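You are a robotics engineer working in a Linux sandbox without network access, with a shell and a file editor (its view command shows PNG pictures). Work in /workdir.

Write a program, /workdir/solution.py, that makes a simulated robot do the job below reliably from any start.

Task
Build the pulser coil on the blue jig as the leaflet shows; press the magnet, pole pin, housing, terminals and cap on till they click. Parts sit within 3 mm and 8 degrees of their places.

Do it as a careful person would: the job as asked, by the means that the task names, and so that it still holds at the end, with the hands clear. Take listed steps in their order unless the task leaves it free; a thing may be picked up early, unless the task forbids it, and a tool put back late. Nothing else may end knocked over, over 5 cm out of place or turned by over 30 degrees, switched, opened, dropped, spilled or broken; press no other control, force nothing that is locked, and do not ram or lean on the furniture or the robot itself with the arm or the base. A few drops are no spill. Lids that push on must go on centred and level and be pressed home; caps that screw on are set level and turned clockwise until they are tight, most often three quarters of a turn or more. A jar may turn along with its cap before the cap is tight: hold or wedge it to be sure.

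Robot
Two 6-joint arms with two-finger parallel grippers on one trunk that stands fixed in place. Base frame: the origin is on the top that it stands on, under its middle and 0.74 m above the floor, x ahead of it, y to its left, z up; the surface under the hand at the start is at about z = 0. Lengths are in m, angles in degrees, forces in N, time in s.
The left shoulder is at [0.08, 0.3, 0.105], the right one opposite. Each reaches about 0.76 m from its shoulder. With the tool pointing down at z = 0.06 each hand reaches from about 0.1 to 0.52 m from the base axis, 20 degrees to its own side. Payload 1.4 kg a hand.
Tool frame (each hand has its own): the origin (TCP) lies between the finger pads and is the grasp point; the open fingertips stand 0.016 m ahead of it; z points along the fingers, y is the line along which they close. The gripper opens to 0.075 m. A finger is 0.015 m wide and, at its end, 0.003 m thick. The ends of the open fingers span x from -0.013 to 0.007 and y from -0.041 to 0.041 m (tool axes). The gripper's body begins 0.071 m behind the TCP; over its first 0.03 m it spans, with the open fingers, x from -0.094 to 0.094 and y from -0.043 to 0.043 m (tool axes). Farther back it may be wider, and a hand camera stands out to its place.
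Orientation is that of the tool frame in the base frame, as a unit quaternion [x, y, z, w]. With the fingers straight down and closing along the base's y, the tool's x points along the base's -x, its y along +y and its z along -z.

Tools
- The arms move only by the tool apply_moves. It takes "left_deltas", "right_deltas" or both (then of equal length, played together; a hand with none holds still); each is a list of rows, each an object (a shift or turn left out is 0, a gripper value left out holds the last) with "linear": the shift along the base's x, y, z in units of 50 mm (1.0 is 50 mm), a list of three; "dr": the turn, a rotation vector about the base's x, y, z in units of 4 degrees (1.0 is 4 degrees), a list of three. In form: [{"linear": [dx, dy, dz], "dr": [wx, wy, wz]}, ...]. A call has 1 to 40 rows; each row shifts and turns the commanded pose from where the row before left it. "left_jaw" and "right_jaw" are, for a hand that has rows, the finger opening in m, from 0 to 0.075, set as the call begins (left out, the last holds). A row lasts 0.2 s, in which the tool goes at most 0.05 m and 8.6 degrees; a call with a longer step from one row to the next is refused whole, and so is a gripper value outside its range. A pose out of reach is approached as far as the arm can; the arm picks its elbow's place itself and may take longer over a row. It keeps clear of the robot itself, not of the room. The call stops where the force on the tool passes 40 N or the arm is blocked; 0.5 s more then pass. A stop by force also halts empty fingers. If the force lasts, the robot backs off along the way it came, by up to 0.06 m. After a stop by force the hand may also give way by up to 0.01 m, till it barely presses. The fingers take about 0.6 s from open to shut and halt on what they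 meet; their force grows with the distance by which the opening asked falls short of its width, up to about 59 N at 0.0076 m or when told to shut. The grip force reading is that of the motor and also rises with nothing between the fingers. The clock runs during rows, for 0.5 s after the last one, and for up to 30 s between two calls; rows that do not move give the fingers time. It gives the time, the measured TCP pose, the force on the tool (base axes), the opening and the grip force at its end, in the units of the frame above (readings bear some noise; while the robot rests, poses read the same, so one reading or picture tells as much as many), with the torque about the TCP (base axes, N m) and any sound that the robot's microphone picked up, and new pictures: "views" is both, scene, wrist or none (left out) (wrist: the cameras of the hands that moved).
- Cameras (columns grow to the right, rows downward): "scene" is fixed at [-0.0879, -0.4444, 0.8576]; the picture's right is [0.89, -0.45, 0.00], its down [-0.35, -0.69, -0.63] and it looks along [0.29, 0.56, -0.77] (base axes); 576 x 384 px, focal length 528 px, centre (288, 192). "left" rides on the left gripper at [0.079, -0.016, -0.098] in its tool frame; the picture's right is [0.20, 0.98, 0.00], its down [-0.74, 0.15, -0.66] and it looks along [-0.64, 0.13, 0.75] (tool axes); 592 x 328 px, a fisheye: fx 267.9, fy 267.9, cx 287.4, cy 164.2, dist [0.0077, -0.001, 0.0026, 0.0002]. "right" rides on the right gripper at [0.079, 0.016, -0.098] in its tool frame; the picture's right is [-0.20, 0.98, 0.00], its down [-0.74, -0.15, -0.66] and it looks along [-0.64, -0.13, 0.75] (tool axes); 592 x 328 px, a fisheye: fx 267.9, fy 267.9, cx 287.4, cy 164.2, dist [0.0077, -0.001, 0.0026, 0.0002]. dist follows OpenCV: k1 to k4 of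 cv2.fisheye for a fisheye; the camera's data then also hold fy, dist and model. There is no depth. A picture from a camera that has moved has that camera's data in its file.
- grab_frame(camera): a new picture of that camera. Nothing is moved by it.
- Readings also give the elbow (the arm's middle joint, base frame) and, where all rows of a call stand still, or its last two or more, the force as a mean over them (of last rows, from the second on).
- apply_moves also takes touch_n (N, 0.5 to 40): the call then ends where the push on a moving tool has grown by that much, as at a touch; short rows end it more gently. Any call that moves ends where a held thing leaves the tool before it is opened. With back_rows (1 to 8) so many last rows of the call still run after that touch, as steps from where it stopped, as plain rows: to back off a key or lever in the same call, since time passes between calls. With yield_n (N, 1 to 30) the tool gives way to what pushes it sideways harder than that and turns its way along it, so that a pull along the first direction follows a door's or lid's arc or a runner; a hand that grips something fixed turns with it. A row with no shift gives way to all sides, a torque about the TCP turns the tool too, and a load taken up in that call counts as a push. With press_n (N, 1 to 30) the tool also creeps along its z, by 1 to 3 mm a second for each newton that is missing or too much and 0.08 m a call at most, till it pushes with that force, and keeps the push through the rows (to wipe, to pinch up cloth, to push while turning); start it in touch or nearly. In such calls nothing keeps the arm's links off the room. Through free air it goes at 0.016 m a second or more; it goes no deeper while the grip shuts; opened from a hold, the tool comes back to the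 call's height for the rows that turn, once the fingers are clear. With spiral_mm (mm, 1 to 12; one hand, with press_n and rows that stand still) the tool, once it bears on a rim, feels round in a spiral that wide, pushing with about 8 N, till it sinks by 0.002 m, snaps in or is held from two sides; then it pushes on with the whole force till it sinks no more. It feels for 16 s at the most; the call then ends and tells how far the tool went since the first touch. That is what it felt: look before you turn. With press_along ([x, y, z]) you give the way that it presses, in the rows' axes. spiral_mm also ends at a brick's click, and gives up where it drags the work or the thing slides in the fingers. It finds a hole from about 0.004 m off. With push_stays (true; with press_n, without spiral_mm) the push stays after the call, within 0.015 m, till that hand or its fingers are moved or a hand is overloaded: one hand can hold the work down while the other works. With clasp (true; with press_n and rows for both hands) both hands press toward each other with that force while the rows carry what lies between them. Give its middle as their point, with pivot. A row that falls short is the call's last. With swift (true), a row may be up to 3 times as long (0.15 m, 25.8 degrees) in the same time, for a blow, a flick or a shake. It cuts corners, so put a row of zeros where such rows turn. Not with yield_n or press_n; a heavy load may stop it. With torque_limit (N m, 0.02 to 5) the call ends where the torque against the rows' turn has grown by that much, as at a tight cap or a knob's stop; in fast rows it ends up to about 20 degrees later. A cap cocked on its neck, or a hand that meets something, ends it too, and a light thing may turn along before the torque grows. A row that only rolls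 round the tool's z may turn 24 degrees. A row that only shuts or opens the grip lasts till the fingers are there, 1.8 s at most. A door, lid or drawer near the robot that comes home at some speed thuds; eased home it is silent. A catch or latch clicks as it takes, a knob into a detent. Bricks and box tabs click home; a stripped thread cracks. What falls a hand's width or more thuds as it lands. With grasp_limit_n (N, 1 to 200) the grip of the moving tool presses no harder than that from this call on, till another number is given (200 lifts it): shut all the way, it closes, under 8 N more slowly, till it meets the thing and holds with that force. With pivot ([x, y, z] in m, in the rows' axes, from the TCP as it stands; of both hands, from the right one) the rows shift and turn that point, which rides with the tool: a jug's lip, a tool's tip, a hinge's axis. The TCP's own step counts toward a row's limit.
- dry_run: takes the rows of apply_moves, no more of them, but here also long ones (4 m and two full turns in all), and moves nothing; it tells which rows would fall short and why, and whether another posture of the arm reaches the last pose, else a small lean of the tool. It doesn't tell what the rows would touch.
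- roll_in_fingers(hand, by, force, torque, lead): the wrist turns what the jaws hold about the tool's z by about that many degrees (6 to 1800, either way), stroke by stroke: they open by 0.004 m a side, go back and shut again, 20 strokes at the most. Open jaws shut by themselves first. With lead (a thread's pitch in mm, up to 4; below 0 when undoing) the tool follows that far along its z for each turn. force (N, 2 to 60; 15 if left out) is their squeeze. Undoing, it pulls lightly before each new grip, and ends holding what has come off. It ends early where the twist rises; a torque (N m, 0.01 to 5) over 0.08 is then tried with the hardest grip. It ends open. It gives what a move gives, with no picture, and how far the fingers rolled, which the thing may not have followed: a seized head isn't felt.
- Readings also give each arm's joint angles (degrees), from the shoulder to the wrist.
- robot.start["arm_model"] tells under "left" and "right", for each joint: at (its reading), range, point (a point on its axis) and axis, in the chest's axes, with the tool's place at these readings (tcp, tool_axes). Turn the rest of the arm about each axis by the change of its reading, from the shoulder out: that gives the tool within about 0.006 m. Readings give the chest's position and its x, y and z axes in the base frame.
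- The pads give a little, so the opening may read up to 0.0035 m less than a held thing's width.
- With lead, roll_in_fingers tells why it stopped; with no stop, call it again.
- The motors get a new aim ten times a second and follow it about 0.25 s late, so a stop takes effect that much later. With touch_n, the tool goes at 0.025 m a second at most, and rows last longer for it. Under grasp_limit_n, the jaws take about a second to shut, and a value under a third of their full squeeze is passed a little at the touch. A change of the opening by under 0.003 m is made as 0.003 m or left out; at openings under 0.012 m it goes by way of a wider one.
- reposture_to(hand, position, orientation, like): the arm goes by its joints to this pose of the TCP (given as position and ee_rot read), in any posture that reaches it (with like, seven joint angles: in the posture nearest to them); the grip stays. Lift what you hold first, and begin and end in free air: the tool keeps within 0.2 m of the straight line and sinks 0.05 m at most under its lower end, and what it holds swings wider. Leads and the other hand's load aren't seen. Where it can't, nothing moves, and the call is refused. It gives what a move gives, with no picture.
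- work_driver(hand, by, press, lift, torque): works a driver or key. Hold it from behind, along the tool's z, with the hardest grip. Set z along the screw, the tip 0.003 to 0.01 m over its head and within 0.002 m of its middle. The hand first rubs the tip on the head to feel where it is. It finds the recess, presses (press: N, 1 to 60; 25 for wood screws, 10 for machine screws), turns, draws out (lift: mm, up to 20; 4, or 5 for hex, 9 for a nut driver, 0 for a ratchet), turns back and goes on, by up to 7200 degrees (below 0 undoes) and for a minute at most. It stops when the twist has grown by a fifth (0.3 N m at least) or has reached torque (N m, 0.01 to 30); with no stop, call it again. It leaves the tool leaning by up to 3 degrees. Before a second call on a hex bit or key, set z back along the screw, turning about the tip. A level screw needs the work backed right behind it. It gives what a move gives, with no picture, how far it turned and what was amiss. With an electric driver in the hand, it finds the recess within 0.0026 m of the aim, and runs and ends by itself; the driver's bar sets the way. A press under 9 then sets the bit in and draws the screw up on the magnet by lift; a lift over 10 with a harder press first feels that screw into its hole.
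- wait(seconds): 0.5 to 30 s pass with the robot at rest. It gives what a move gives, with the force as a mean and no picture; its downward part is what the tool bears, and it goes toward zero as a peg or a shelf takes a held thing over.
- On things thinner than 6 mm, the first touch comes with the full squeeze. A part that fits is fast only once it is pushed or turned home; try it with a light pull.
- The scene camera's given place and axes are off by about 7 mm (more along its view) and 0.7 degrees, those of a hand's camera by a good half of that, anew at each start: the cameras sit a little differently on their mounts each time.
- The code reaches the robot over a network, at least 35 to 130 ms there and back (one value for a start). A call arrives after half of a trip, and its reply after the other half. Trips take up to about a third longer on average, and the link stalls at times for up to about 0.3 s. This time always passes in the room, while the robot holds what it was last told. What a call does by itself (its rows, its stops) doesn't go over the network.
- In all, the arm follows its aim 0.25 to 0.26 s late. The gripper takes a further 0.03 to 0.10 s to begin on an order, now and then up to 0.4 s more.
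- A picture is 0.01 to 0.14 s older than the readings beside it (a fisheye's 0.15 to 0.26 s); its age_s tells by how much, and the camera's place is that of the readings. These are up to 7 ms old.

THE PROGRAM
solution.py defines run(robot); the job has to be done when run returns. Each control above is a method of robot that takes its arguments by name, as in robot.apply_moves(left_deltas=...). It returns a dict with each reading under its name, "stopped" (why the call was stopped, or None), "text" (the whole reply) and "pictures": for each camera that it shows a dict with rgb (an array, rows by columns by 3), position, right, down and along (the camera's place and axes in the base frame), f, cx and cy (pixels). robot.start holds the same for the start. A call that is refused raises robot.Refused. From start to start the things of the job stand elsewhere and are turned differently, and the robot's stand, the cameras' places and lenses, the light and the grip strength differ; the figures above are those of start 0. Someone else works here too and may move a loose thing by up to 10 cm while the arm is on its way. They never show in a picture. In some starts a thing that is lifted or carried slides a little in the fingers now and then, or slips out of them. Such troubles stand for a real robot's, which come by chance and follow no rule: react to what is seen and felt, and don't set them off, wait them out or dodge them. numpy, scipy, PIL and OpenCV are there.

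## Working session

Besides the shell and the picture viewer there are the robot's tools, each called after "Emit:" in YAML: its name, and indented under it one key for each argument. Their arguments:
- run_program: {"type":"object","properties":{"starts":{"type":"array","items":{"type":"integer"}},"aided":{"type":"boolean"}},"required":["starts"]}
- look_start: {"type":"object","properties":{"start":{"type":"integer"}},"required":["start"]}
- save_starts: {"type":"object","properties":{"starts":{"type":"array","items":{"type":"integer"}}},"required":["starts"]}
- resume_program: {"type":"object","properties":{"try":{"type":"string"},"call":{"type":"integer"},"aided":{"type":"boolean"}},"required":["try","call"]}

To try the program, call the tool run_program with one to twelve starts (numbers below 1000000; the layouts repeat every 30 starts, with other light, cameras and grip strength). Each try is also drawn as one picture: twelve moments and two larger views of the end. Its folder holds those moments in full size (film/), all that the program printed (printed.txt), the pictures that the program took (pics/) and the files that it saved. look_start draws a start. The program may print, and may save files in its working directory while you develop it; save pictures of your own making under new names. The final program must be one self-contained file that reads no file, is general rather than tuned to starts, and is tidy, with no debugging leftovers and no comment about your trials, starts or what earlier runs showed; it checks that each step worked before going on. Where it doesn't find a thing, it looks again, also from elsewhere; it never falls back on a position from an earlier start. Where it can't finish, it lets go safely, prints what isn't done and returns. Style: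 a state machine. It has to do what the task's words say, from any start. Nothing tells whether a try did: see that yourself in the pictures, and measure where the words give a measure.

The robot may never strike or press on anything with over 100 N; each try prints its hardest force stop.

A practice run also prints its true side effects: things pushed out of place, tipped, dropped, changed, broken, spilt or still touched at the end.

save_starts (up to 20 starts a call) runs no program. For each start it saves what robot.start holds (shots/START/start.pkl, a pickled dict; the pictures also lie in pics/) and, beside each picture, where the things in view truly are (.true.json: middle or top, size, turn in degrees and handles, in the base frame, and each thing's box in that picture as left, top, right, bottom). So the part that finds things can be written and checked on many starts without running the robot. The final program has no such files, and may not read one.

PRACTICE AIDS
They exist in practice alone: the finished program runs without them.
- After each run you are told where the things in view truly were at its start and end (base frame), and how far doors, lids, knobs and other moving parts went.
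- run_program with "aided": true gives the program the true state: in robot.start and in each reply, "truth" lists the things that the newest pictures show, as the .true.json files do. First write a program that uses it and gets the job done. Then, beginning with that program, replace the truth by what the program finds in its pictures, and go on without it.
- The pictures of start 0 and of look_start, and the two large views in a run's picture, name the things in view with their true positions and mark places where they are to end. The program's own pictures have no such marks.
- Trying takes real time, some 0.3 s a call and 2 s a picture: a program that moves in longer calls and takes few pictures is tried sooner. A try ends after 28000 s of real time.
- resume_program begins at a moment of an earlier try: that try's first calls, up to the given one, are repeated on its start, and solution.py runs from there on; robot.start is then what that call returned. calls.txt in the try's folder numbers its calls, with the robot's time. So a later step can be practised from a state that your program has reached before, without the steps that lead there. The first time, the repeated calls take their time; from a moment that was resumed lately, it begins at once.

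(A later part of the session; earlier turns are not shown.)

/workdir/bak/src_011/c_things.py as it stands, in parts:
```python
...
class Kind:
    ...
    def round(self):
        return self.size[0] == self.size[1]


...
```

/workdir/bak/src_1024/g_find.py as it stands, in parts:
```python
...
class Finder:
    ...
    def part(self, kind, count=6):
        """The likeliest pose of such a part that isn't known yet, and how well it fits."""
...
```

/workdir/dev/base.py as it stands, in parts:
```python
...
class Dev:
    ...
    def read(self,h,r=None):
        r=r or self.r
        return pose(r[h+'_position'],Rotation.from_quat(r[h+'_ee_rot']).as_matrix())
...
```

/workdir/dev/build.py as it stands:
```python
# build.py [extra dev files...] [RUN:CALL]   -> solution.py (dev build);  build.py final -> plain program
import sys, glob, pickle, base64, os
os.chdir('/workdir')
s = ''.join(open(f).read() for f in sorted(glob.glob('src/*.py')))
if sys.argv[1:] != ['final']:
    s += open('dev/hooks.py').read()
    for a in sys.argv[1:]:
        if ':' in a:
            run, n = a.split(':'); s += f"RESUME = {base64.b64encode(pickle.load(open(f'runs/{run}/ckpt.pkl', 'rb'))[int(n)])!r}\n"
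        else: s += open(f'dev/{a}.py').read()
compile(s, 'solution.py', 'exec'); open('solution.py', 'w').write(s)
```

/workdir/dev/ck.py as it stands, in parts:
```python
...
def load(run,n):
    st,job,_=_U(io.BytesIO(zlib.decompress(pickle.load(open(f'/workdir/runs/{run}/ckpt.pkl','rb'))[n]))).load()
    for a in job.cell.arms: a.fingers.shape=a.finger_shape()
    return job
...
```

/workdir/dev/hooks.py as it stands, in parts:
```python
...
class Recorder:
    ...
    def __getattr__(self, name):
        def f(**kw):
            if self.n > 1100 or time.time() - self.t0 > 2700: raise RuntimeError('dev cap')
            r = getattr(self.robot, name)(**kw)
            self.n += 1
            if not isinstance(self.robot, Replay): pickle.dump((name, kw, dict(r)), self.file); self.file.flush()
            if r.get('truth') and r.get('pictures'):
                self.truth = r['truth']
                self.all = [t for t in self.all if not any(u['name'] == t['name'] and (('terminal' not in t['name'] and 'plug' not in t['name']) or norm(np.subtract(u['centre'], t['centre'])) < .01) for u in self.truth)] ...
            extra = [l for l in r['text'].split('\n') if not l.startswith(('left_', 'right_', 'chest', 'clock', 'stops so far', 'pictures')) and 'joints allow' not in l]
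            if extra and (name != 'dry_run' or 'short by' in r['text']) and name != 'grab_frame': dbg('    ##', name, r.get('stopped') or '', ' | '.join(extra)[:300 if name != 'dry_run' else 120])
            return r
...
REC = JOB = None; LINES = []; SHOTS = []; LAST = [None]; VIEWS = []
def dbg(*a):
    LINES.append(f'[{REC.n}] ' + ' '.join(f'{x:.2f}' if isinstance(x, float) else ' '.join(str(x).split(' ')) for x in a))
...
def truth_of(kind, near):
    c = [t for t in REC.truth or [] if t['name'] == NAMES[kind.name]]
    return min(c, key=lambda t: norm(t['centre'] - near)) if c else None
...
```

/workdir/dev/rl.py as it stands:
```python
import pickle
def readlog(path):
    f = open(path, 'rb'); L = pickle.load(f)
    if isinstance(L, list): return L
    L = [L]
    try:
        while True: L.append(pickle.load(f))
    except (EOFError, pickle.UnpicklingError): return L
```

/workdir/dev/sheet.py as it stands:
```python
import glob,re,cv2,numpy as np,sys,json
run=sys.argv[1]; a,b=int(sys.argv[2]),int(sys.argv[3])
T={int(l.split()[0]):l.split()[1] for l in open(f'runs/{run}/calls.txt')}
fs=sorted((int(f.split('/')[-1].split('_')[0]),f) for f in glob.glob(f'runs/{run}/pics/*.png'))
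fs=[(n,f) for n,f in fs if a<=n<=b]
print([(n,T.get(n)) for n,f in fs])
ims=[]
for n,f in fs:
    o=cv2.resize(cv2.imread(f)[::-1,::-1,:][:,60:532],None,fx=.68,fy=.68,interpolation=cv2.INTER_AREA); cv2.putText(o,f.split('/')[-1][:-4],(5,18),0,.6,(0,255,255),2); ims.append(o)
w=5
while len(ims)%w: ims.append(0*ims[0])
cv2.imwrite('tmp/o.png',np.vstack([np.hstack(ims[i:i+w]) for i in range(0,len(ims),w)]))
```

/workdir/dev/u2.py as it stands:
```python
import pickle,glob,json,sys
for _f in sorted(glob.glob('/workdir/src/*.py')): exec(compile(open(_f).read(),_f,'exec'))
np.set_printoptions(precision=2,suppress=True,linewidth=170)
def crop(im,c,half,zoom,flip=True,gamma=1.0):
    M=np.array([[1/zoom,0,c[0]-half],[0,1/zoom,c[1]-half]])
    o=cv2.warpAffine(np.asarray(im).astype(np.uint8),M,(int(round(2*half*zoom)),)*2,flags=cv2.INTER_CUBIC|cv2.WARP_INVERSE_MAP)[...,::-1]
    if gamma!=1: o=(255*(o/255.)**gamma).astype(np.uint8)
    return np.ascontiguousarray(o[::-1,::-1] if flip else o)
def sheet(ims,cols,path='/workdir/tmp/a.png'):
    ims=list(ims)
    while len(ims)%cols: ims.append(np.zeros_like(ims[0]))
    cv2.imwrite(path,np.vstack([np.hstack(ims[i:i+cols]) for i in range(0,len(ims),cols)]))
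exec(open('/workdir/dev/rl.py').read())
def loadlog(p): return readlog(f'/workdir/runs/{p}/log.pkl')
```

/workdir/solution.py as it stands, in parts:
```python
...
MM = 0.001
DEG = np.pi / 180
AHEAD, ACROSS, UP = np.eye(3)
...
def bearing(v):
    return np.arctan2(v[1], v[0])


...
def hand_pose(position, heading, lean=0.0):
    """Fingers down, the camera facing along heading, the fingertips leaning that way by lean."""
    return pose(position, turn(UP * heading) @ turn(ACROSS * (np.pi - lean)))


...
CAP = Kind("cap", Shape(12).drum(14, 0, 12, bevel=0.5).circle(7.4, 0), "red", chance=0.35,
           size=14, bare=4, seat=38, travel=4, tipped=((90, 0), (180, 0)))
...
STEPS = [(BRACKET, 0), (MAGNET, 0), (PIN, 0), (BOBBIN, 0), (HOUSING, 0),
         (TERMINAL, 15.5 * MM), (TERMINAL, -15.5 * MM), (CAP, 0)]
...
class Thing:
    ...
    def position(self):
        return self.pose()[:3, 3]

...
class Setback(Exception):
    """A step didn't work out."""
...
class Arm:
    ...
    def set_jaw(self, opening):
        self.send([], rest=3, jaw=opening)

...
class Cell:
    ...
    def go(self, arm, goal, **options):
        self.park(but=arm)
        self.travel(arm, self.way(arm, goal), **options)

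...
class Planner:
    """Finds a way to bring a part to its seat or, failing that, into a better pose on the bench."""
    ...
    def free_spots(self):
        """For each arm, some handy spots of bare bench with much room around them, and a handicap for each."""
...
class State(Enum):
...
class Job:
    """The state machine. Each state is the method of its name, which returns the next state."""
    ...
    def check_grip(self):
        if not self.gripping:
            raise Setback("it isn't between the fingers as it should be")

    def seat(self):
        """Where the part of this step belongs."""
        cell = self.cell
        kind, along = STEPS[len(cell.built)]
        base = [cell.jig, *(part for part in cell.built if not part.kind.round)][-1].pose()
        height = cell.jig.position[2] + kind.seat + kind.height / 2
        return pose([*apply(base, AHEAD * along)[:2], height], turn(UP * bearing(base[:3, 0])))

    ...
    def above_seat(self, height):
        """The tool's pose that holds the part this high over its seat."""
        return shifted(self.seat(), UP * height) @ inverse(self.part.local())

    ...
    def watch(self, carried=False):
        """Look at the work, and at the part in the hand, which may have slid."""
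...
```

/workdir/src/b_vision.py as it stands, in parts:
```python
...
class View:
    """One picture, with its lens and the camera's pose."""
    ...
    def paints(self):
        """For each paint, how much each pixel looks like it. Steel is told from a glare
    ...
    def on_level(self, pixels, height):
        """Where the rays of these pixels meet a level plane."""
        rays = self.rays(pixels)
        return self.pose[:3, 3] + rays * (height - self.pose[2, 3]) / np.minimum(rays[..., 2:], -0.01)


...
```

View /workdir/tmp/o.png

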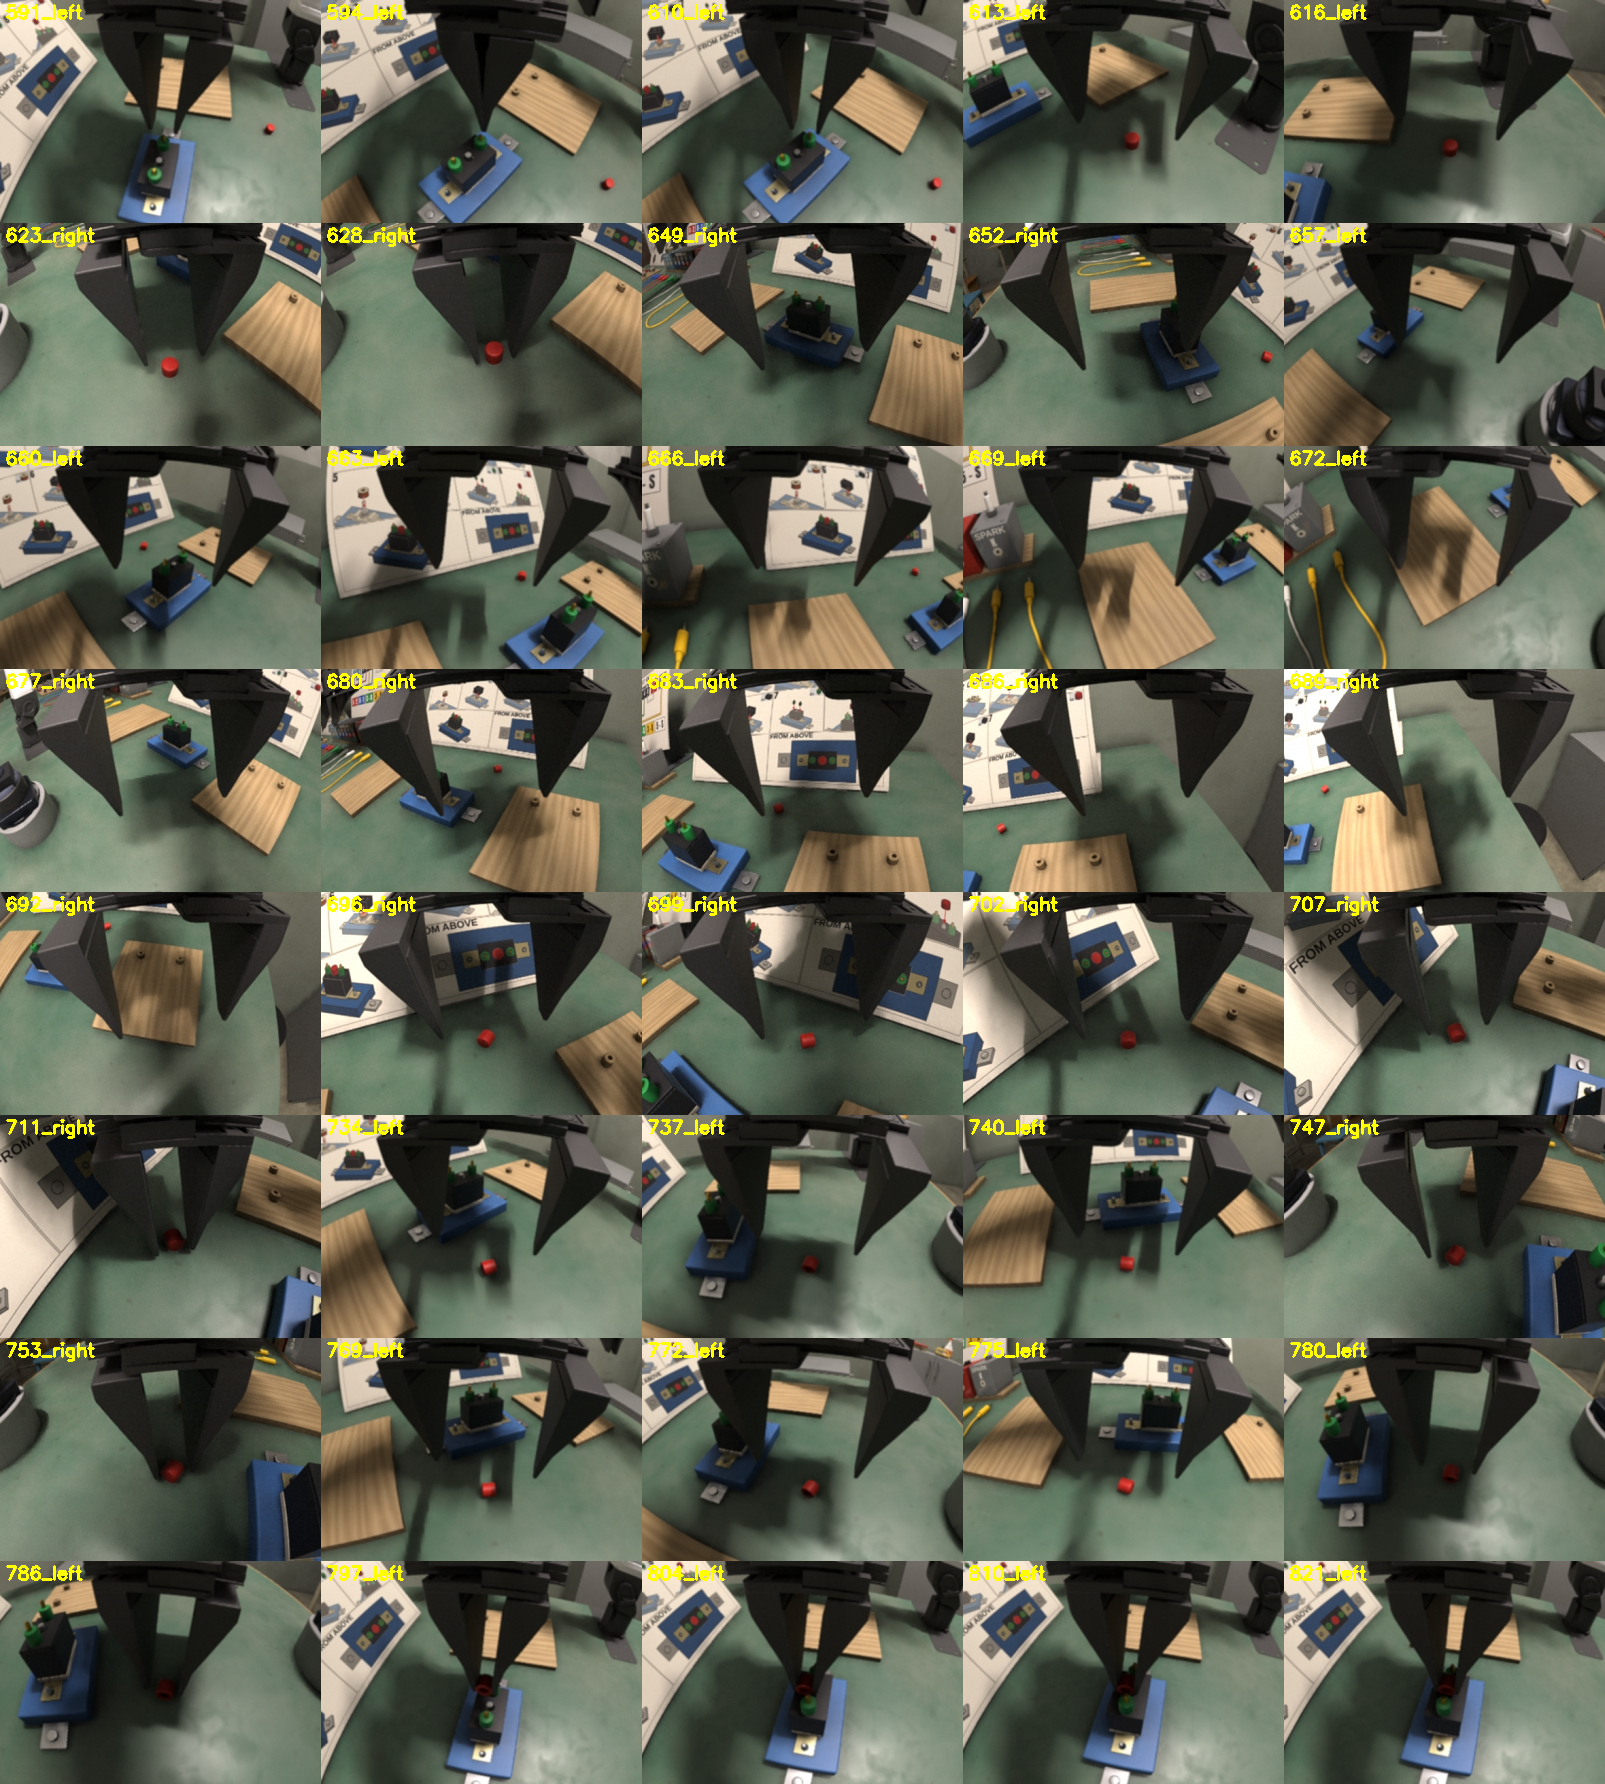

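```bash
cd /workdir && python3 dev/sheet.py 035_start324742 840 965
```

```text
[(843, '1152.0'), (866, '1191.0'), (882, '1217.4'), (894, '1233.9'), (915, '1257.5'), (946, '1288.8'), (949, '1295.4'), (952, '1297.4'), (957, '1299.3'), (963, '1303.0')]
```

View /workdir/tmp/o.png

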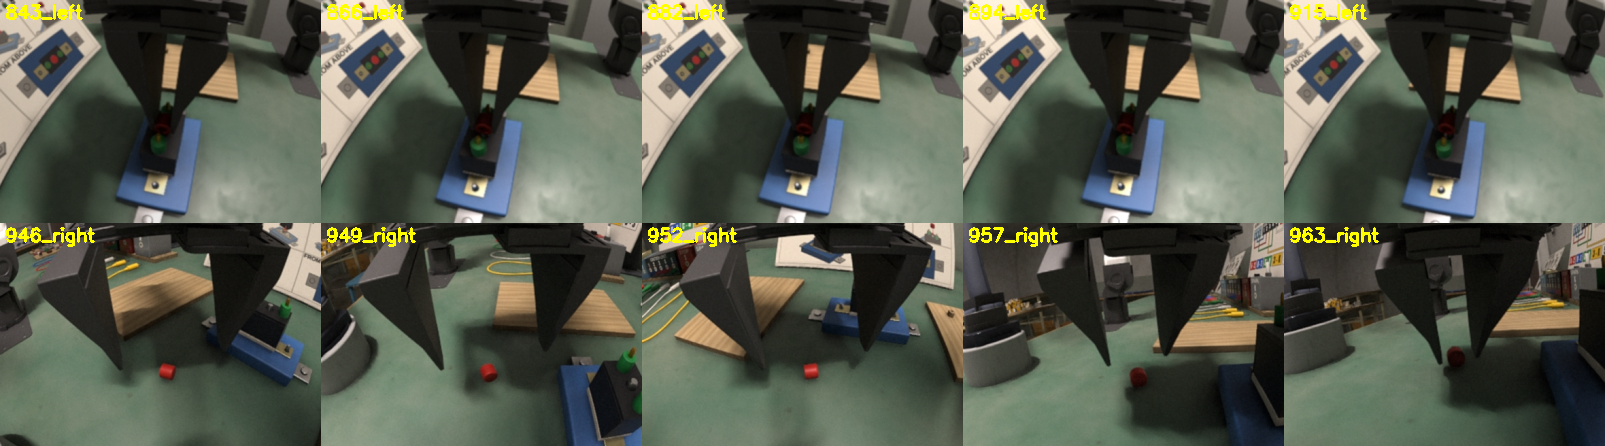

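```bash
cd /workdir && sed -n '636,650p;915,946p' runs/035_start324742/calls.txt | tr '\n' ';'; cat > tmp/t4.py <<'EOF'
exec(open('/workdir/dev/u2.py').read())
from PIL import Image
run='035_start324742'
fs=sorted((int(f.split('/')[-1].split('_')[0]),f) for f in glob.glob(f'runs/{run}/pics/*.png'))
print(json.load(open(fs[5][1][:-3]+'json')))
for n,f in fs:
    if n<940: continue
    p=json.load(open(f[:-3]+'json')); p['rgb']=np.asarray(Image.open(f).convert('RGB')); v=View(p)
    m=np.uint8(v.paints['red']>128); k,l,st,c=cv2.connectedComponentsWithStats(m)
    out=[(tuple(v.on_level(c[i],.007)[:2].round(2).tolist()),int(st[i,4])) for i in range(1,k) if 8<st[i,4]<600]
    print(n,[o for o in out if o[0][0]<.5 and abs(o[0][1])<.45],end='; ')
EOF
python3 tmp/t4.py
```

```text
636 869.4 s apply_moves;637 869.4 s grab_frame;638 869.7 s dry_run;639 871.4 s apply_moves;640 871.5 s grab_frame;641 871.6 s dry_run;642 873.2 s apply_moves;643 873.2 s grab_frame;644 873.4 s dry_run;645 875.4 s apply_moves;646 875.4 s grab_frame;647 878.6 s dry_run;648 882.0 s apply_moves;649 882.1 s grab_frame;650 882.2 s dry_run;915 1257.5 s apply_moves;916 1257.8 s dry_run;917 1261.5 s apply_moves;918 1261.6 s grab_frame;919 1261.8 s dry_run;920 1264.4 s apply_moves;921 1264.4 s grab_frame;922 1264.6 s dry_run;923 1268.2 s apply_moves;924 1268.3 s grab_frame;925 1269.4 s apply_moves;926 1269.9 s dry_run;927 1275.1 s apply_moves;928 1275.3 s dry_run;929 1279.3 s apply_moves;930 1279.4 s grab_frame;931 1279.5 s dry_run;932 1281.3 s apply_moves;933 1281.3 s grab_frame;934 1281.5 s dry_run;935 1283.1 s apply_moves;936 1283.1 s grab_frame;937 1283.3 s dry_run;938 1285.1 s apply_moves;939 1285.2 s grab_frame;940 1285.3 s dry_run;941 1286.8 s apply_moves;942 1286.9 s grab_frame;943 1287.0 s dry_run;944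 1288.6 s apply_moves;945 1288.6 s grab_frame;946 1288.8 s dry_run;{'position': [0.1284, -0.0726, 0.1392], 'right': [-0.1302, 0.9851, 0.1124], 'down': [0.4378, -0.0445, 0.898], 'along': [0.8896, 0.1662, -0.4255], 'f': 267.9, 'cx': 287.4, 'cy': 164.2, 'fy': 267.9, 'dist': [0.0077, -0.001, 0.0026, 0.0002], 'model': 'fisheye', 'age_s': 0.201}
946 [((0.19, 0.02), 431)]; 949 [((0.19, 0.02), 456)]; 952 [((0.19, 0.01), 403)]; 957 [((0.19, 0.02), 470)]; 963 [((0.19, 0.03), 465)]; 971 []; 975 []; 978 []; 984 []; 987 []; 990 []; 993 []; 996 []; 999 []; 1004 []; 1007 []; 1010 []; 1013 []; 1016 []; 1019 []; 1024 []; 1027 []; 1030 []; 1033 []; 1036 []; 1039 []; 1045 []; 1048 []; 1051 []; 1054 []; 1057 []; 1060 []; 1065 []; 1068 []; 1071 []; 1074 []; 1077 []; 1080 []; 1085 []; 1088 []; 1091 []; 1094 []; 1097 []; 1100 []; 1105 []; 1108 []; 1111 []; 1114 []; 1117 []; 1120 []; 1126 []; 1129 []; 1132 []; 1135 []; 1138 []; 1141 []; 1146 []; 1149 []; 1152 []; 1155 []; 1158 []; 1161 []; 1166 []; 1169 []; 1172 []; 1175 []; 1178 []; 1181 []; 
```

```bash
cd /workdir && for d in runs/02[2-9]_* runs/03[0-4]_*; do [ -f $d/dbg.txt ] && awk -v d=$(basename $d) '/== /{s=$3" "$4} /held thing left/{printf "%s %s %s; ", d,$1,s}' $d/dbg.txt; done; echo; ls -d runs/02[2-9]_* runs/03[0-4]_* | wc -l; cat dev/x.py | head -30; python3 - <<'EOF'
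exec(open('/workdir/dev/u2.py').read())
L=loadlog('031_start204')
for n,(a,k,r) in enumerate(L):
    if r.get('truth') and r.get('pictures'):
        t=[t for t in r['truth'] if 'cap' in t['name']]
        if t and n<70: print(n,t)
EOF
```

```text
023_start145 [494] CARRY cap; 023_start167 [271] SET_DOWN pole; 028_start199 [90] CARRY bracket; 030_start204 [445] CARRY cap; 032_start253 [250] CARRY bobbin; 034_start251 [361] CARRY terminal; 
76
Job.refusals = 3; Job.undoings = 0
0 [{'name': 'red pole cap', 'centre': [0.498, 0.073, 0.006], 'size': [0.014, 0.014, 0.012], 'yaw': -96.0, 'tilt': 180, 'foot_top_z': [0.0, 0.012]}]
3 [{'name': 'red pole cap', 'centre': [0.498, 0.073, 0.006], 'size': [0.014, 0.014, 0.012], 'yaw': -96.0, 'tilt': 180, 'foot_top_z': [0.0, 0.012]}]
6 [{'name': 'red pole cap', 'centre': [0.498, 0.073, 0.006], 'size': [0.014, 0.014, 0.012], 'yaw': -96.0, 'tilt': 180, 'foot_top_z': [0.0, 0.012]}]
9 [{'name': 'red pole cap', 'centre': [0.498, 0.073, 0.006], 'size': [0.014, 0.014, 0.012], 'yaw': -96.0, 'tilt': 180, 'foot_top_z': [0.0, 0.012]}]
16 [{'name': 'red pole cap', 'centre': [0.498, 0.073, 0.006], 'size': [0.014, 0.014, 0.012], 'yaw': -96.0, 'tilt': 180, 'foot_top_z': [0.0, 0.012]}]
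22 [{'name': 'red pole cap', 'centre': [0.498, 0.073, 0.006], 'size': [0.014, 0.014, 0.012], 'yaw': -96.0, 'tilt': 180, 'foot_top_z': [0.0, 0.012]}]
37 [{'name': 'red pole cap', 'centre': [0.223, 0.02, 0.007], 'size': [0.014, 0.014, 0.012], 'yaw': 149.0, 'tilt': 88, 'foot_top_z': [-0.003, 0.016]}]
40 [{'name': 'red pole cap', 'centre': [0.223, 0.02, 0.007], 'size': [0.014, 0.014, 0.012], 'yaw': 149.0, 'tilt': 88, 'foot_top_z': [-0.003, 0.016]}]
43 [{'name': 'red pole cap', 'centre': [0.223, 0.02, 0.007], 'size': [0.014, 0.014, 0.012], 'yaw': 149.0, 'tilt': 88, 'foot_top_z': [-0.003, 0.016]}]
48 [{'name': 'red pole cap', 'centre': [0.223, 0.02, 0.007], 'size': [0.014, 0.014, 0.012], 'yaw': 149.0, 'tilt': 88, 'foot_top_z': [-0.003, 0.016]}]
54 [{'name': 'red pole cap', 'centre': [0.223, 0.02, 0.007], 'size': [0.014, 0.014, 0.012], 'yaw': 149.0, 'tilt': 88, 'foot_top_z': [-0.003, 0.016]}]
```

```bash
cd /workdir && cat > dev/drop.py <<'EOF'

# dev experiment: the kind under test comes first and is dropped again and again
TESTED = [CAP]; MOST = 520
def _carry(self):
    cell, arm, kind = self.cell, self.arm, self.kind
    rng = np.random.default_rng(REC.n + int(abs(cell.jig.position[1]) * 1e7))
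    cell.go(arm, self.above_seat(kind.travel + 12 * MM), pace=0.02)
    self.check_grip()
    self.watch(carried=True)
    t = truth_of(kind, self.part.position)
    dbg('@@ carried', kind.name, 'true tilt', t and t['tilt'], 'setbacks', self.setbacks); print(LINES[-1])
    if REC.n > MOST: return State.FINISH
    spot = Planner(cell, self.part, self.seat()).free_spots[arm][rng.integers(3)][1]
    spot = spot + (cell.jig.position * [1, 1, 0] - spot) * rng.uniform(0, 0.7)
    with suppress(Setback):
        cell.go(arm, hand_pose(spot + UP * rng.uniform(0.06, 0.085), bearing(spot - arm.chain.foot) + rng.uniform(-1, 1), rng.uniform(-10, 30) * DEG))
    arm.set_jaw(self.plan.width + 12 * MM)
    self.failed, self.setbacks = [], 0
    raise Setback('dropped')
Job.carry = _carry
STEPS.sort(key=lambda s: s[0] not in TESTED)
EOF
sed -i 's/if self.n > 1100 or/if self.n > globals().get("MOST", 920) + 180 or/' dev/hooks.py; python3 dev/build.py drop; tail -3 solution.py
```

```text
    raise Setback('dropped')
Job.carry = _carry
STEPS.sort(key=lambda s: s[0] not in TESTED)
```

Emit:
run_program:
  starts: [324742,300,303,306,309,312,316,323]
  aided: true

```text
start 324742: the program ran to its end; ended at 1142 s after 646 calls; force stops 0; side effects: none; picture: runs/036_start324742/film.png
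truly, at the start (base frame, m): coil bracket middle [0.403, -0.084, 0.006], turned 95.0 degrees; wound bobbin middle [0.151, 0.193, 0.007], turned -13.0 degrees; round magnet middle [0.439, 0.048, 0.005], turned 6.0 degrees; pole pin middle [0.387, 0.115, 0.022], turned -32.0 degrees; coil housing middle [0.404, 0.007, 0.015], turned -178.0 degrees; green terminal middle [0.183, 0.038, 0.013], turned -131.0 degrees; green terminal middle [0.275, 0.043, 0.013], turned -25.0 degrees; red pole cap middle [0.15, -0.137, 0.006], turned -49.0 degrees; yellow plug middle [0.351, 0.282, 0.007], turned -90.0 degrees; yellow plug middle [0.351, 0.338, 0.007], turned -90.0 degrees; white plug middle [0.351, 0.402, 0.007], turned -90.0 degrees; short parts board middle [0.29, -0.21, 0.009], turned -90.0 degrees; yellow lead middle [0.235, 0.31, 0.003]; white plug middle [0.351, 0.458, 0.007], turned -90.0 degrees; long parts board middle [0.294, 0.14, 0.005], turned -92.0 degrees; white lead middle [0.235, 0.43, 0.003]
truly, at the end (base frame, m): coil bracket middle [0.403, -0.084, 0.006], turned 95.0 degrees; wound bobbin middle [0.151, 0.193, 0.007], turned -13.0 degrees; round magnet middle [0.439, 0.048, 0.005], turned 6.0 degrees; pole pin middle [0.387, 0.115, 0.022], turned -32.0 degrees; coil housing middle [0.404, 0.008, 0.015], turned -179.0 degrees; green terminal middle [0.173, 0.021, 0.006], turned 147.0 degrees; green terminal middle [0.275, 0.043, 0.013], turned -25.0 degrees; red pole cap middle [0.202, -0.058, 0.007], turned 1.0 degrees; yellow plug middle [0.351, 0.338, 0.007], turned -90.0 degrees; yellow lead middle [0.235, 0.31, 0.003]; white plug middle [0.351, 0.402, 0.007], turned -90.0 degrees; yellow plug middle [0.351, 0.282, 0.007], turned -90.0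 degrees; white lead middle [0.235, 0.43, 0.003]; white plug middle [0.351, 0.458, 0.007], turned -90.0 degrees; short parts board middle [0.29, -0.21, 0.009], turned -90.0 degrees; long parts board middle [0.294, 0.14, 0.005], turned -92.0 degrees
[98] @@ carried cap true tilt 0 setbacks 0
cap: dropped
[177] @@ carried cap true tilt 1 setbacks 2
cap: dropped
cap: it isn't in sight
[303] @@ carried cap true tilt 0 setbacks 3
cap: dropped
cap: it isn't in sight
[396] @@ carried cap true tilt 90 setbacks 2
cap: dropped
cap: the fingers don't get hold of it
[506] @@ carried cap true tilt 1 setbacks 3
cap: dropped
cap: it isn't in sight
[635] @@ carried cap true tilt 89 setbacks 3
Not done: cap, bracket, magnet, pole pin, bobbin, housing, terminal, terminal

start 300: the program ran to its end; ended at 944 s after 572 calls; force stops 0; side effects: none; picture: runs/036_start300/film.png
truly, at the start (base frame, m): coil bracket middle [0.356, 0.044, 0.006], turned 43.0 degrees; wound bobbin middle [0.378, -0.063, 0.007], turned -23.0 degrees; round magnet middle [0.114, 0.117, 0.005], turned -72.0 degrees; pole pin middle [0.078, 0.064, 0.013], turned 85.0 degrees; coil housing middle [0.136, 0.055, 0.015], turned -18.0 degrees; green terminal middle [0.154, -0.055, 0.013], turned 174.0 degrees; red pole cap middle [0.379, 0.135, 0.006], turned 41.0 degrees; yellow plug middle [0.301, 0.332, 0.007], turned -90.0 degrees; yellow plug middle [0.301, 0.388, 0.007], turned -90.0 degrees; white plug middle [0.301, 0.452, 0.007], turned -90.0 degrees; long parts board middle [0.25, 0.18, 0.005], turned -90.0 degrees; yellow lead middle [0.185, 0.36, 0.003]; white plug middle [0.301, 0.508, 0.007], turned -90.0 degrees; white lead middle [0.185, 0.48, 0.003]; green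 plug middle [0.301, 0.57, 0.006], turned -90.0 degrees; coil leaflet middle [0.519, 0.01, 0.133], turned -90.0 degrees
truly, at the end (base frame, m): coil bracket middle [0.356, 0.044, 0.006], turned 43.0 degrees; wound bobbin middle [0.378, -0.063, 0.007], turned -23.0 degrees; round magnet middle [0.114, 0.117, 0.005], turned -72.0 degrees; pole pin middle [0.078, 0.064, 0.013], turned 85.0 degrees; coil housing middle [0.136, 0.055, 0.015], turned -18.0 degrees; green terminal middle [0.291, 0.019, 0.013], turned 136.0 degrees; green terminal middle [0.154, -0.055, 0.013], turned 174.0 degrees; red pole cap middle [0.31, -0.099, 0.007], turned -137.0 degrees; yellow plug middle [0.301, 0.332, 0.007], turned -90.0 degrees; yellow plug middle [0.301, 0.388, 0.007], turned -90.0 degrees; yellow lead middle [0.185, 0.36, 0.003]; long parts board middle [0.25, 0.18, 0.005], turned -90.0 degrees; short parts board middle [0.144, -0.126, 0.009], turned -104.0 degrees; coil leaflet middle [0.519, 0.01, 0.133], turned -90.0 degrees
cap: it isn't in sight
cap: it isn't in sight
cap: it isn't in sight
cap: it isn't in sight
cap: it isn't in sight
cap: it isn't in sight
cap: it isn't in sight
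[349] @@ carried cap true tilt 0 setbacks 7
cap: dropped
cap: it isn't in sight
cap: neither hand can take it where it lies
cap: neither hand can take it where it lies
cap: neither hand can take it where it lies
cap: neither hand can take it where it lies
cap: the fingers don't get hold of it
[560] @@ carried cap true tilt 89 setbacks 8
Not done: cap, bracket, magnet, pole pin, bobbin, housing, terminal, terminal

start 303: the program ran to its end; ended at 1104 s after 585 calls; force stops 0; side effects: none; picture: runs/036_start303/film.png
truly, at the start (base frame, m): coil bracket middle [0.449, -0.041, 0.006], turned 49.0 degrees; wound bobbin middle [0.227, 0.083, 0.007], turned -135.0 degrees; round magnet middle [0.407, 0.037, 0.005], turned -105.0 degrees; pole pin middle [0.425, 0.141, 0.022], turned -135.0 degrees; coil housing middle [0.289, -0.226, 0.024], turned 79.0 degrees; green terminal middle [0.323, 0.151, 0.022], turned 40.0 degrees; green terminal middle [0.479, -0.107, 0.013], turned -71.0 degrees; red pole cap middle [0.197, -0.002, 0.006], turned 22.0 degrees; yellow plug middle [0.401, 0.332, 0.007], turned -90.0 degrees; yellow plug middle [0.401, 0.388, 0.007], turned -90.0 degrees; long parts board middle [0.358, 0.205, 0.005], turned -91.0 degrees; short parts board middle [0.364, -0.199, 0.009], turned -95.0 degrees; yellow lead middle [0.285, 0.36, 0.003]; white plug middle [0.401, 0.452, 0.007], turned -90.0 degrees; white plug middle [0.401, 0.508, 0.007], turned -90.0 degrees; white lead middle [0.285, 0.48, 0.003]
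truly, at the end (base frame, m): coil bracket middle [0.449, -0.041, 0.006], turned 49.0 degrees; wound bobbin middle [0.227, 0.083, 0.007], turned -135.0 degrees; round magnet middle [0.407, 0.037, 0.005], turned -105.0 degrees; pole pin middle [0.425, 0.141, 0.022], turned -135.0 degrees; coil housing middle [0.289, -0.227, 0.024], turned 79.0 degrees; green terminal middle [0.323, 0.151, 0.022], turned 40.0 degrees; green terminal middle [0.479, -0.107, 0.013], turned -71.0 degrees; red pole cap middle [0.255, 0.022, 0.006], turned -135.0 degrees; yellow lead middle [0.285, 0.36, 0.003]; yellow plug middle [0.401, 0.332, 0.007], turned -90.0 degrees; long parts board middle [0.358, 0.205, 0.005], turned -91.0 degrees; short parts board middle [0.363, -0.199, 0.009], turned -95.0 degrees
[99] @@ carried cap true tilt 1 setbacks 0
cap: dropped
[146] @@ carried cap true tilt 84 setbacks 1
cap: dropped
[190] @@ carried cap true tilt 90 setbacks 1
cap: dropped
[233] @@ carried cap true tilt 87 setbacks 1
cap: dropped
[309] @@ carried cap true tilt 0 setbacks 2
cap: dropped
[352] @@ carried cap true tilt 90 setbacks 1
cap: dropped
[433] @@ carried cap true tilt 0 setbacks 2
cap: dropped
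cap: the fingers don't get hold of it
[574] @@ carried cap true tilt 1 setbacks 4
Not done: cap, bracket, magnet, pole pin, bobbin, housing, terminal, terminal

start 306: the program ran to its end; ended at 966 s after 566 calls; force stops 0; side effects: none; picture: runs/036_start306/film.png
truly, at the start (base frame, m): coil bracket middle [0.273, 0.149, 0.015], turned -170.0 degrees; wound bobbin middle [0.433, -0.016, 0.007], turned -69.0 degrees; round magnet middle [0.39, 0.108, 0.014], turned -31.0 degrees; pole pin middle [0.492, 0.15, 0.013], turned -168.0 degrees; coil housing middle [0.275, -0.239, 0.024], turned -115.0 degrees; green terminal middle [0.477, 0.002, 0.013], turned 44.0 degrees; green terminal middle [0.383, -0.028, 0.013], turned 144.0 degrees; red pole cap middle [0.243, 0.007, 0.006], turned 165.0 degrees; yellow plug middle [0.401, 0.332, 0.007], turned -90.0 degrees; yellow plug middle [0.401, 0.388, 0.007], turned -90.0 degrees; yellow lead middle [0.285, 0.36, 0.003]; long parts board middle [0.323, 0.177, 0.005], turned -100.0 degrees; white plug middle [0.401, 0.452, 0.007], turned -90.0 degrees; short parts board middle [0.271, -0.187, 0.009], turned -75.0 degrees; white plug middle [0.401, 0.508, 0.007], turned -90.0 degrees; white lead middle [0.285, 0.48, 0.003]
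truly, at the end (base frame, m): coil bracket middle [0.273, 0.149, 0.015], turned -170.0 degrees; wound bobbin middle [0.433, -0.016, 0.007], turned -69.0 degrees; round magnet middle [0.39, 0.108, 0.014], turned -31.0 degrees; pole pin middle [0.492, 0.15, 0.013], turned -168.0 degrees; coil housing middle [0.275, -0.239, 0.024], turned -115.0 degrees; green terminal middle [0.477, 0.002, 0.013], turned 44.0 degrees; green terminal middle [0.383, -0.028, 0.013], turned 144.0 degrees; red pole cap middle [0.195, 0.005, 0.007], turned -67.0 degrees; short parts board middle [0.271, -0.187, 0.009], turned -75.0 degrees; long parts board middle [0.323, 0.177, 0.005], turned -100.0 degrees
[93] @@ carried cap true tilt 0 setbacks 0
cap: dropped
cap: it isn't in sight
[253] @@ carried cap true tilt 0 setbacks 4
cap: dropped
cap: it isn't in sight
[421] @@ carried cap true tilt 0 setbacks 4
cap: dropped
cap: it isn't in sight
[508] @@ carried cap true tilt 0 setbacks 2
cap: dropped
[555] @@ carried cap true tilt 89 setbacks 1
Not done: cap, bracket, magnet, pole pin, bobbin, housing, terminal, terminal

start 309: the program ran to its end; ended at 838 s after 543 calls; force stops 0; side effects: none; picture: runs/036_start309/film.png
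truly, at the start (base frame, m): coil bracket middle [0.448, 0.008, 0.006], turned 125.0 degrees; wound bobbin middle [0.317, 0.279, 0.007], turned 19.0 degrees; round magnet middle [0.29, 0.141, 0.014], turned -168.0 degrees; pole pin middle [0.388, 0.2, 0.022], turned -124.0 degrees; coil housing middle [0.241, -0.02, 0.015], turned 73.0 degrees; green terminal middle [0.313, -0.221, 0.022], turned 3.0 degrees; yellow plug middle [0.401, 0.332, 0.007], turned -90.0 degrees; yellow plug middle [0.401, 0.388, 0.007], turned -90.0 degrees; short parts board middle [0.387, -0.174, 0.009], turned -84.0 degrees; yellow lead middle [0.285, 0.36, 0.003]; long parts board middle [0.317, 0.168, 0.005], turned -92.0 degrees; white plug middle [0.401, 0.452, 0.007], turned -90.0 degrees; white plug middle [0.401, 0.508, 0.007], turned -90.0 degrees; white lead middle [0.285, 0.48, 0.003]; green plug middle [0.401, 0.57, 0.006], turned -90.0 degrees; coil leaflet middle [0.623, -0.018, 0.133], turned -91.0 degrees
truly, at the end (base frame, m): coil bracket middle [0.448, 0.008, 0.006], turned 125.0 degrees; wound bobbin middle [0.317, 0.279, 0.007], turned 19.0 degrees; round magnet middle [0.29, 0.141, 0.014], turned -168.0 degrees; pole pin middle [0.388, 0.2, 0.022], turned -124.0 degrees; coil housing middle [0.241, -0.02, 0.015], turned 74.0 degrees; green terminal middle [0.313, -0.221, 0.022], turned 3.0 degrees; green terminal middle [0.238, -0.12, 0.013], turned -14.0 degrees; red pole cap middle [0.186, 0.017, 0.006], turned 88.0 degrees; yellow lead middle [0.285, 0.36, 0.003]; yellow plug middle [0.401, 0.332, 0.007], turned -90.0 degrees; yellow plug middle [0.401, 0.388, 0.007], turned -90.0 degrees; white lead middle [0.285, 0.48, 0.003]; long parts board middle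 [0.317, 0.168, 0.005], turned -92.0 degrees; white plug middle [0.401, 0.508, 0.007], turned -90.0 degrees; short parts board middle [0.387, -0.174, 0.009], turned -84.0 degrees; green plug middle [0.401, 0.57, 0.006], turned -90.0 degrees
[106] @@ carried cap true tilt 1 setbacks 0
cap: dropped
cap: it isn't in sight
[242] @@ carried cap true tilt 2 setbacks 3
cap: dropped
[273] @@ carried cap true tilt 1 setbacks 1
cap: dropped
[309] @@ carried cap true tilt 0 setbacks 1
cap: dropped
cap: it isn't in sight
cap: the fingers don't get down beside it
[452] @@ carried cap true tilt 0 setbacks 4
cap: dropped
[487] @@ carried cap true tilt 1 setbacks 1
cap: dropped
[532] @@ carried cap true tilt 1 setbacks 1
Not done: cap, bracket, magnet, pole pin, bobbin, housing, terminal, terminal

start 312: the program ran to its end; ended at 987 s after 547 calls; force stops 0; side effects: none; picture: runs/036_start312/film.png
truly, at the start (base frame, m): coil bracket middle [0.276, 0.194, 0.015], turned 42.0 degrees; wound bobbin middle [0.152, -0.039, 0.007], turned 171.0 degrees; round magnet middle [0.384, -0.058, 0.005], turned 42.0 degrees; pole pin middle [0.436, 0.045, 0.013], turned -107.0 degrees; coil housing middle [0.408, -0.137, 0.015], turned 83.0 degrees; green terminal middle [0.347, -0.032, 0.013], turned 33.0 degrees; green terminal middle [0.301, 0.077, 0.017], turned 87.0 degrees; red pole cap middle [0.323, -0.262, 0.006], turned -132.0 degrees; yellow plug middle [0.351, 0.332, 0.007], turned -90.0 degrees; yellow plug middle [0.351, 0.388, 0.007], turned -90.0 degrees; long parts board middle [0.291, 0.205, 0.005], turned -97.0 degrees; white plug middle [0.351, 0.452, 0.007], turned -90.0 degrees; yellow lead middle [0.235, 0.36, 0.003]; short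 parts board middle [0.29, -0.16, 0.009], turned -90.0 degrees; white plug middle [0.351, 0.508, 0.007], turned -90.0 degrees; white lead middle [0.235, 0.48, 0.003]
truly, at the end (base frame, m): coil bracket middle [0.276, 0.194, 0.015], turned 42.0 degrees; wound bobbin middle [0.158, -0.034, 0.007], turned 178.0 degrees; round magnet middle [0.384, -0.058, 0.005], turned 42.0 degrees; pole pin middle [0.436, 0.045, 0.013], turned -107.0 degrees; coil housing middle [0.408, -0.137, 0.015], turned 83.0 degrees; green terminal middle [0.347, -0.032, 0.013], turned 33.0 degrees; green terminal middle [0.301, 0.077, 0.017], turned 87.0 degrees; red pole cap middle [0.204, 0.02, 0.006], turned -12.0 degrees; yellow lead middle [0.235, 0.36, 0.003]; yellow plug middle [0.351, 0.332, 0.007], turned -90.0 degrees; yellow plug middle [0.351, 0.388, 0.007], turned -90.0 degrees; white plug middle [0.351, 0.452, 0.007], turned -90.0 degrees; white lead middle [0.235, 0.48, 0.003]; long parts board middle [0.291, 0.205, 0.005], turned -97.0 degrees; white plug middle [0.351, 0.508, 0.007], turned -90.0 degrees; short parts board middle [0.29, -0.16, 0.009], turned -90.0 degrees
[96] @@ carried cap true tilt 1 setbacks 0
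cap: dropped
[173] @@ carried cap true tilt 1 setbacks 2
cap: dropped
cap: the fingers don't get down beside it
[317] @@ carried cap true tilt 0 setbacks 4
cap: dropped
[362] @@ carried cap true tilt 87 setbacks 1
cap: dropped
[501] @@ carried cap true tilt 0 setbacks 4
cap: dropped
[536] @@ carried cap true tilt 0 setbacks 1
Not done: cap, bracket, magnet, pole pin, bobbin, housing, terminal, terminal

start 316: the program ran to its end; ended at 644 s after 701 calls; force stops 0; side effects: none; picture: runs/036_start316/film.png
truly, at the start (base frame, m): coil bracket middle [0.18, 0.177, 0.015], turned 158.0 degrees; wound bobbin middle [0.188, -0.003, 0.007], turned -19.0 degrees; round magnet middle [0.342, -0.06, 0.005], turned -123.0 degrees; pole pin middle [0.421, 0.002, 0.013], turned 41.0 degrees; coil housing middle [0.289, -0.28, 0.015], turned 44.0 degrees; green terminal middle [0.236, 0.046, 0.013], turned 3.0 degrees; green terminal middle [0.357, 0.023, 0.013], turned 12.0 degrees; red pole cap middle [0.35, 0.056, 0.006], turned 150.0 degrees; yellow plug middle [0.351, 0.332, 0.007], turned -90.0 degrees; yellow plug middle [0.351, 0.388, 0.007], turned -90.0 degrees; white plug middle [0.351, 0.452, 0.007], turned -90.0 degrees; yellow lead middle [0.235, 0.36, 0.003]; long parts board middle [0.275, 0.166, 0.005], turned -76.0 degrees; short parts board middle [0.29, -0.16, 0.009], turned -90.0 degrees; white plug middle [0.351, 0.508, 0.007], turned -90.0 degrees; white lead middle [0.235, 0.48, 0.003]
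truly, at the end (base frame, m): coil bracket middle [0.18, 0.177, 0.015], turned 158.0 degrees; wound bobbin middle [0.188, -0.003, 0.007], turned -19.0 degrees; round magnet middle [0.342, -0.06, 0.005], turned -123.0 degrees; pole pin middle [0.421, 0.002, 0.013], turned 41.0 degrees; coil housing middle [0.289, -0.28, 0.015], turned 44.0 degrees; green terminal middle [0.236, 0.046, 0.013], turned 3.0 degrees; green terminal middle [0.357, 0.023, 0.013], turned 12.0 degrees; red pole cap middle [0.066, 0.016, 0.007], turned 10.0 degrees; yellow lead middle [0.235, 0.36, 0.003]; yellow plug middle [0.351, 0.332, 0.007], turned -90.0 degrees; yellow plug middle [0.351, 0.388, 0.007], turned -90.0 degrees; white plug middle [0.351, 0.452, 0.007], turned -90.0 degrees; white lead middle [0.235, 0.48, 0.003]; white plug middle [0.351, 0.508, 0.007], turned -90.0 degrees; short parts board middle [0.29, -0.16, 0.009], turned -90.0 degrees; long parts board middle [0.275, 0.166, 0.005], turned -76.0 degrees
[98] @@ carried cap true tilt 0 setbacks 0
cap: dropped
[139] @@ carried cap true tilt 0 setbacks 1
cap: dropped
[179] @@ carried cap true tilt 1 setbacks 1
cap: dropped
cap: it isn't in sight
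cap: neither hand can take it where it lies
cap: neither hand can take it where it lies
cap: neither hand can take it where it lies
cap: neither hand can take it where it lies
l)(**arguments)
  File "solution.py", line 2155, in f
    if self.n > globals().get("MOST", 920) + 180 or time.time() - self.t0 > 2700: raise RuntimeError('dev cap')
                                                                                  ^^^^^^^^^^^^^^^^^^^^^^^^^^^^^
RuntimeError: dev cap

start 323: the program ran to its end; ended at 896 s after 540 calls; force stops 0; side effects: none; picture: runs/036_start323/film.png
truly, at the start (base frame, m): coil bracket middle [0.446, -0.073, 0.006], turned -30.0 degrees; wound bobbin middle [0.421, -0.155, 0.007], turned 1.0 degrees; round magnet middle [0.189, -0.045, 0.005], turned -144.0 degrees; pole pin middle [0.208, -0.113, 0.013], turned 142.0 degrees; coil housing middle [0.46, -0.224, 0.015], turned -159.0 degrees; red pole cap middle [0.486, 0.099, 0.006], turned -101.0 degrees; yellow plug middle [0.401, 0.288, 0.007], turned -90.0 degrees; white plug middle [0.401, 0.352, 0.007], turned -90.0 degrees; yellow plug middle [0.401, 0.232, 0.007], turned -90.0 degrees; short parts board middle [0.34, -0.26, 0.009], turned -90.0 degrees; white plug middle [0.401, 0.408, 0.007], turned -90.0 degrees; yellow lead middle [0.285, 0.26, 0.003]; white lead middle [0.285, 0.38, 0.003]; green plug middle [0.401, 0.47, 0.006], turned -90.0 degrees; long parts board middle [0.35, 0.08, 0.005], turned -90.0 degrees; coil leaflet middle [0.618, -0.105, 0.133], turned -92.0 degrees
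truly, at the end (base frame, m): coil bracket middle [0.446, -0.073, 0.006], turned -30.0 degrees; wound bobbin middle [0.421, -0.155, 0.007], turned 1.0 degrees; round magnet middle [0.189, -0.045, 0.005], turned -144.0 degrees; pole pin middle [0.208, -0.113, 0.013], turned 142.0 degrees; coil housing middle [0.46, -0.224, 0.015], turned -159.0 degrees; green terminal middle [0.193, -0.197, 0.013], turned -96.0 degrees; green terminal middle [0.264, -0.035, 0.006], turned 9.0 degrees; red pole cap middle [0.195, 0.071, 0.006], turned -13.0 degrees; white lead middle [0.285, 0.38, 0.003]; short parts board middle [0.34, -0.26, 0.009], turned -90.0 degrees; yellow lead middle [0.285, 0.26, 0.003]; white plug middle [0.401, 0.352, 0.007], turned -90.0 degrees; white plug middle [0.401, 0.408, 0.007], turned -90.0 degrees; yellow plug middle [0.401, 0.288, 0.007], turned -90.0 degrees; green plug middle [0.401, 0.47, 0.006], turned -90.0 degrees; yellow plug middle [0.401, 0.232, 0.007], turned -90.0 degrees
[99] @@ carried cap true tilt 1 setbacks 0
cap: dropped
[178] @@ carried cap true tilt 91 setbacks 2
cap: dropped
[296] @@ carried cap true tilt 87 setbacks 3
cap: dropped
cap: it isn't in sight
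[378] @@ carried cap true tilt 91 setbacks 2
cap: dropped
[415] @@ carried cap true tilt 0 setbacks 1
cap: dropped
[530] @@ carried cap true tilt 1 setbacks 3
Not done: cap, bracket, magnet, pole pin, bobbin, housing, terminal, terminal
```

```bash
cd /workdir; grep -n "lead cap\|== INSPECT\|setback\|boards\|== SURVEY" runs/036_start300/dbg.txt | cut -c1-150 | head -40; cat dev/zoom
```

```text
19:[28] == SURVEY cap cpu 3
32:[66]     boards 0 rig None
40:[66] == INSPECT cap cpu 38
41:[66] !!! setback it isn't in sight
43:[66] == INSPECT cap cpu 38
47:[72] == INSPECT cap cpu 45
48:[72] !!! setback it isn't in sight
50:[73] == SURVEY cap cpu 45
63:[113]     boards 1 rig None
69:[113] == INSPECT cap cpu 82
70:[113] !!! setback it isn't in sight
72:[113] == SURVEY cap cpu 82
85:[153]     boards 0 rig None
91:[153] == INSPECT cap cpu 107
92:[153] !!! setback it isn't in sight
94:[153] == SURVEY cap cpu 107
107:[193]     boards 0 rig None
115:[193] == INSPECT cap cpu 137
116:[193] !!! setback it isn't in sight
118:[193] == SURVEY cap cpu 137
133:[233]     boards 1 rig None
139:[233] == INSPECT cap cpu 175
140:[233] !!! setback it isn't in sight
142:[233] == SURVEY cap cpu 175
155:[273]     boards 0 rig None
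161:[273] == INSPECT cap cpu 202
162:[273] !!! setback it isn't in sight
164:[273] == SURVEY cap cpu 202
177:[313]     boards 1 rig None
178:[313]     lead cap 0.48 [138. 123.   6.] t0
186:[313] == INSPECT cap cpu 248
190:[324]     lead cap 0.46 [139. 121.   6.] t0
201:[349] @@ carried cap true tilt 0 setbacks 7
202:[352] !!! setback dropped
204:[355] == INSPECT cap cpu 252
207:[363] == INSPECT cap cpu 263
208:[363] !!! setback it isn't in sight
210:[363] == SURVEY cap cpu 263
223:[403]     boards 1 rig None
224:[403]     lead cap 0.37 [171. -91.   7.] t90 h-150
#!/usr/bin/env python3
# dev/zoom RUN "true name" n1,n2.. : crops around the true thing -> tmp/o.png
exec(open('/workdir/dev/data.py').read()); V,J=load(sys.argv[1]); T=[]
for n in map(int,sys.argv[3].split(',')):
    v=[v for v in V if v.n<=n][-1]; im=np.pad(v.rgb,((80,80),(80,80),(0,0)))
    for t in v.truth:
        if sys.argv[2] in t['name']:
            x,y=(v.project(t['centre'])+80).astype(int); h=min(78,int(max(t['size'])*268/norm(t['centre']-v.pose[:3,3])*.8)+6)
            o=cv2.resize(np.uint8(255*(im[y-h:y+h,x-h:x+h][::-1,::-1,::-1]/255.)**.8),(170,170),interpolation=cv2.INTER_CUBIC); cv2.putText(o,f"{v.n} t{t['tilt']}",(3,13),0,.45,(255,255,255),1); T.append(o)
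w=min(len(T),8)
while len(T)%w: T.append(0*T[0])
cv2.imwrite('/workdir/tmp/o.png',np.vstack([np.hstack(T[i:i+w]) for i in range(0,len(T),w)]))
```

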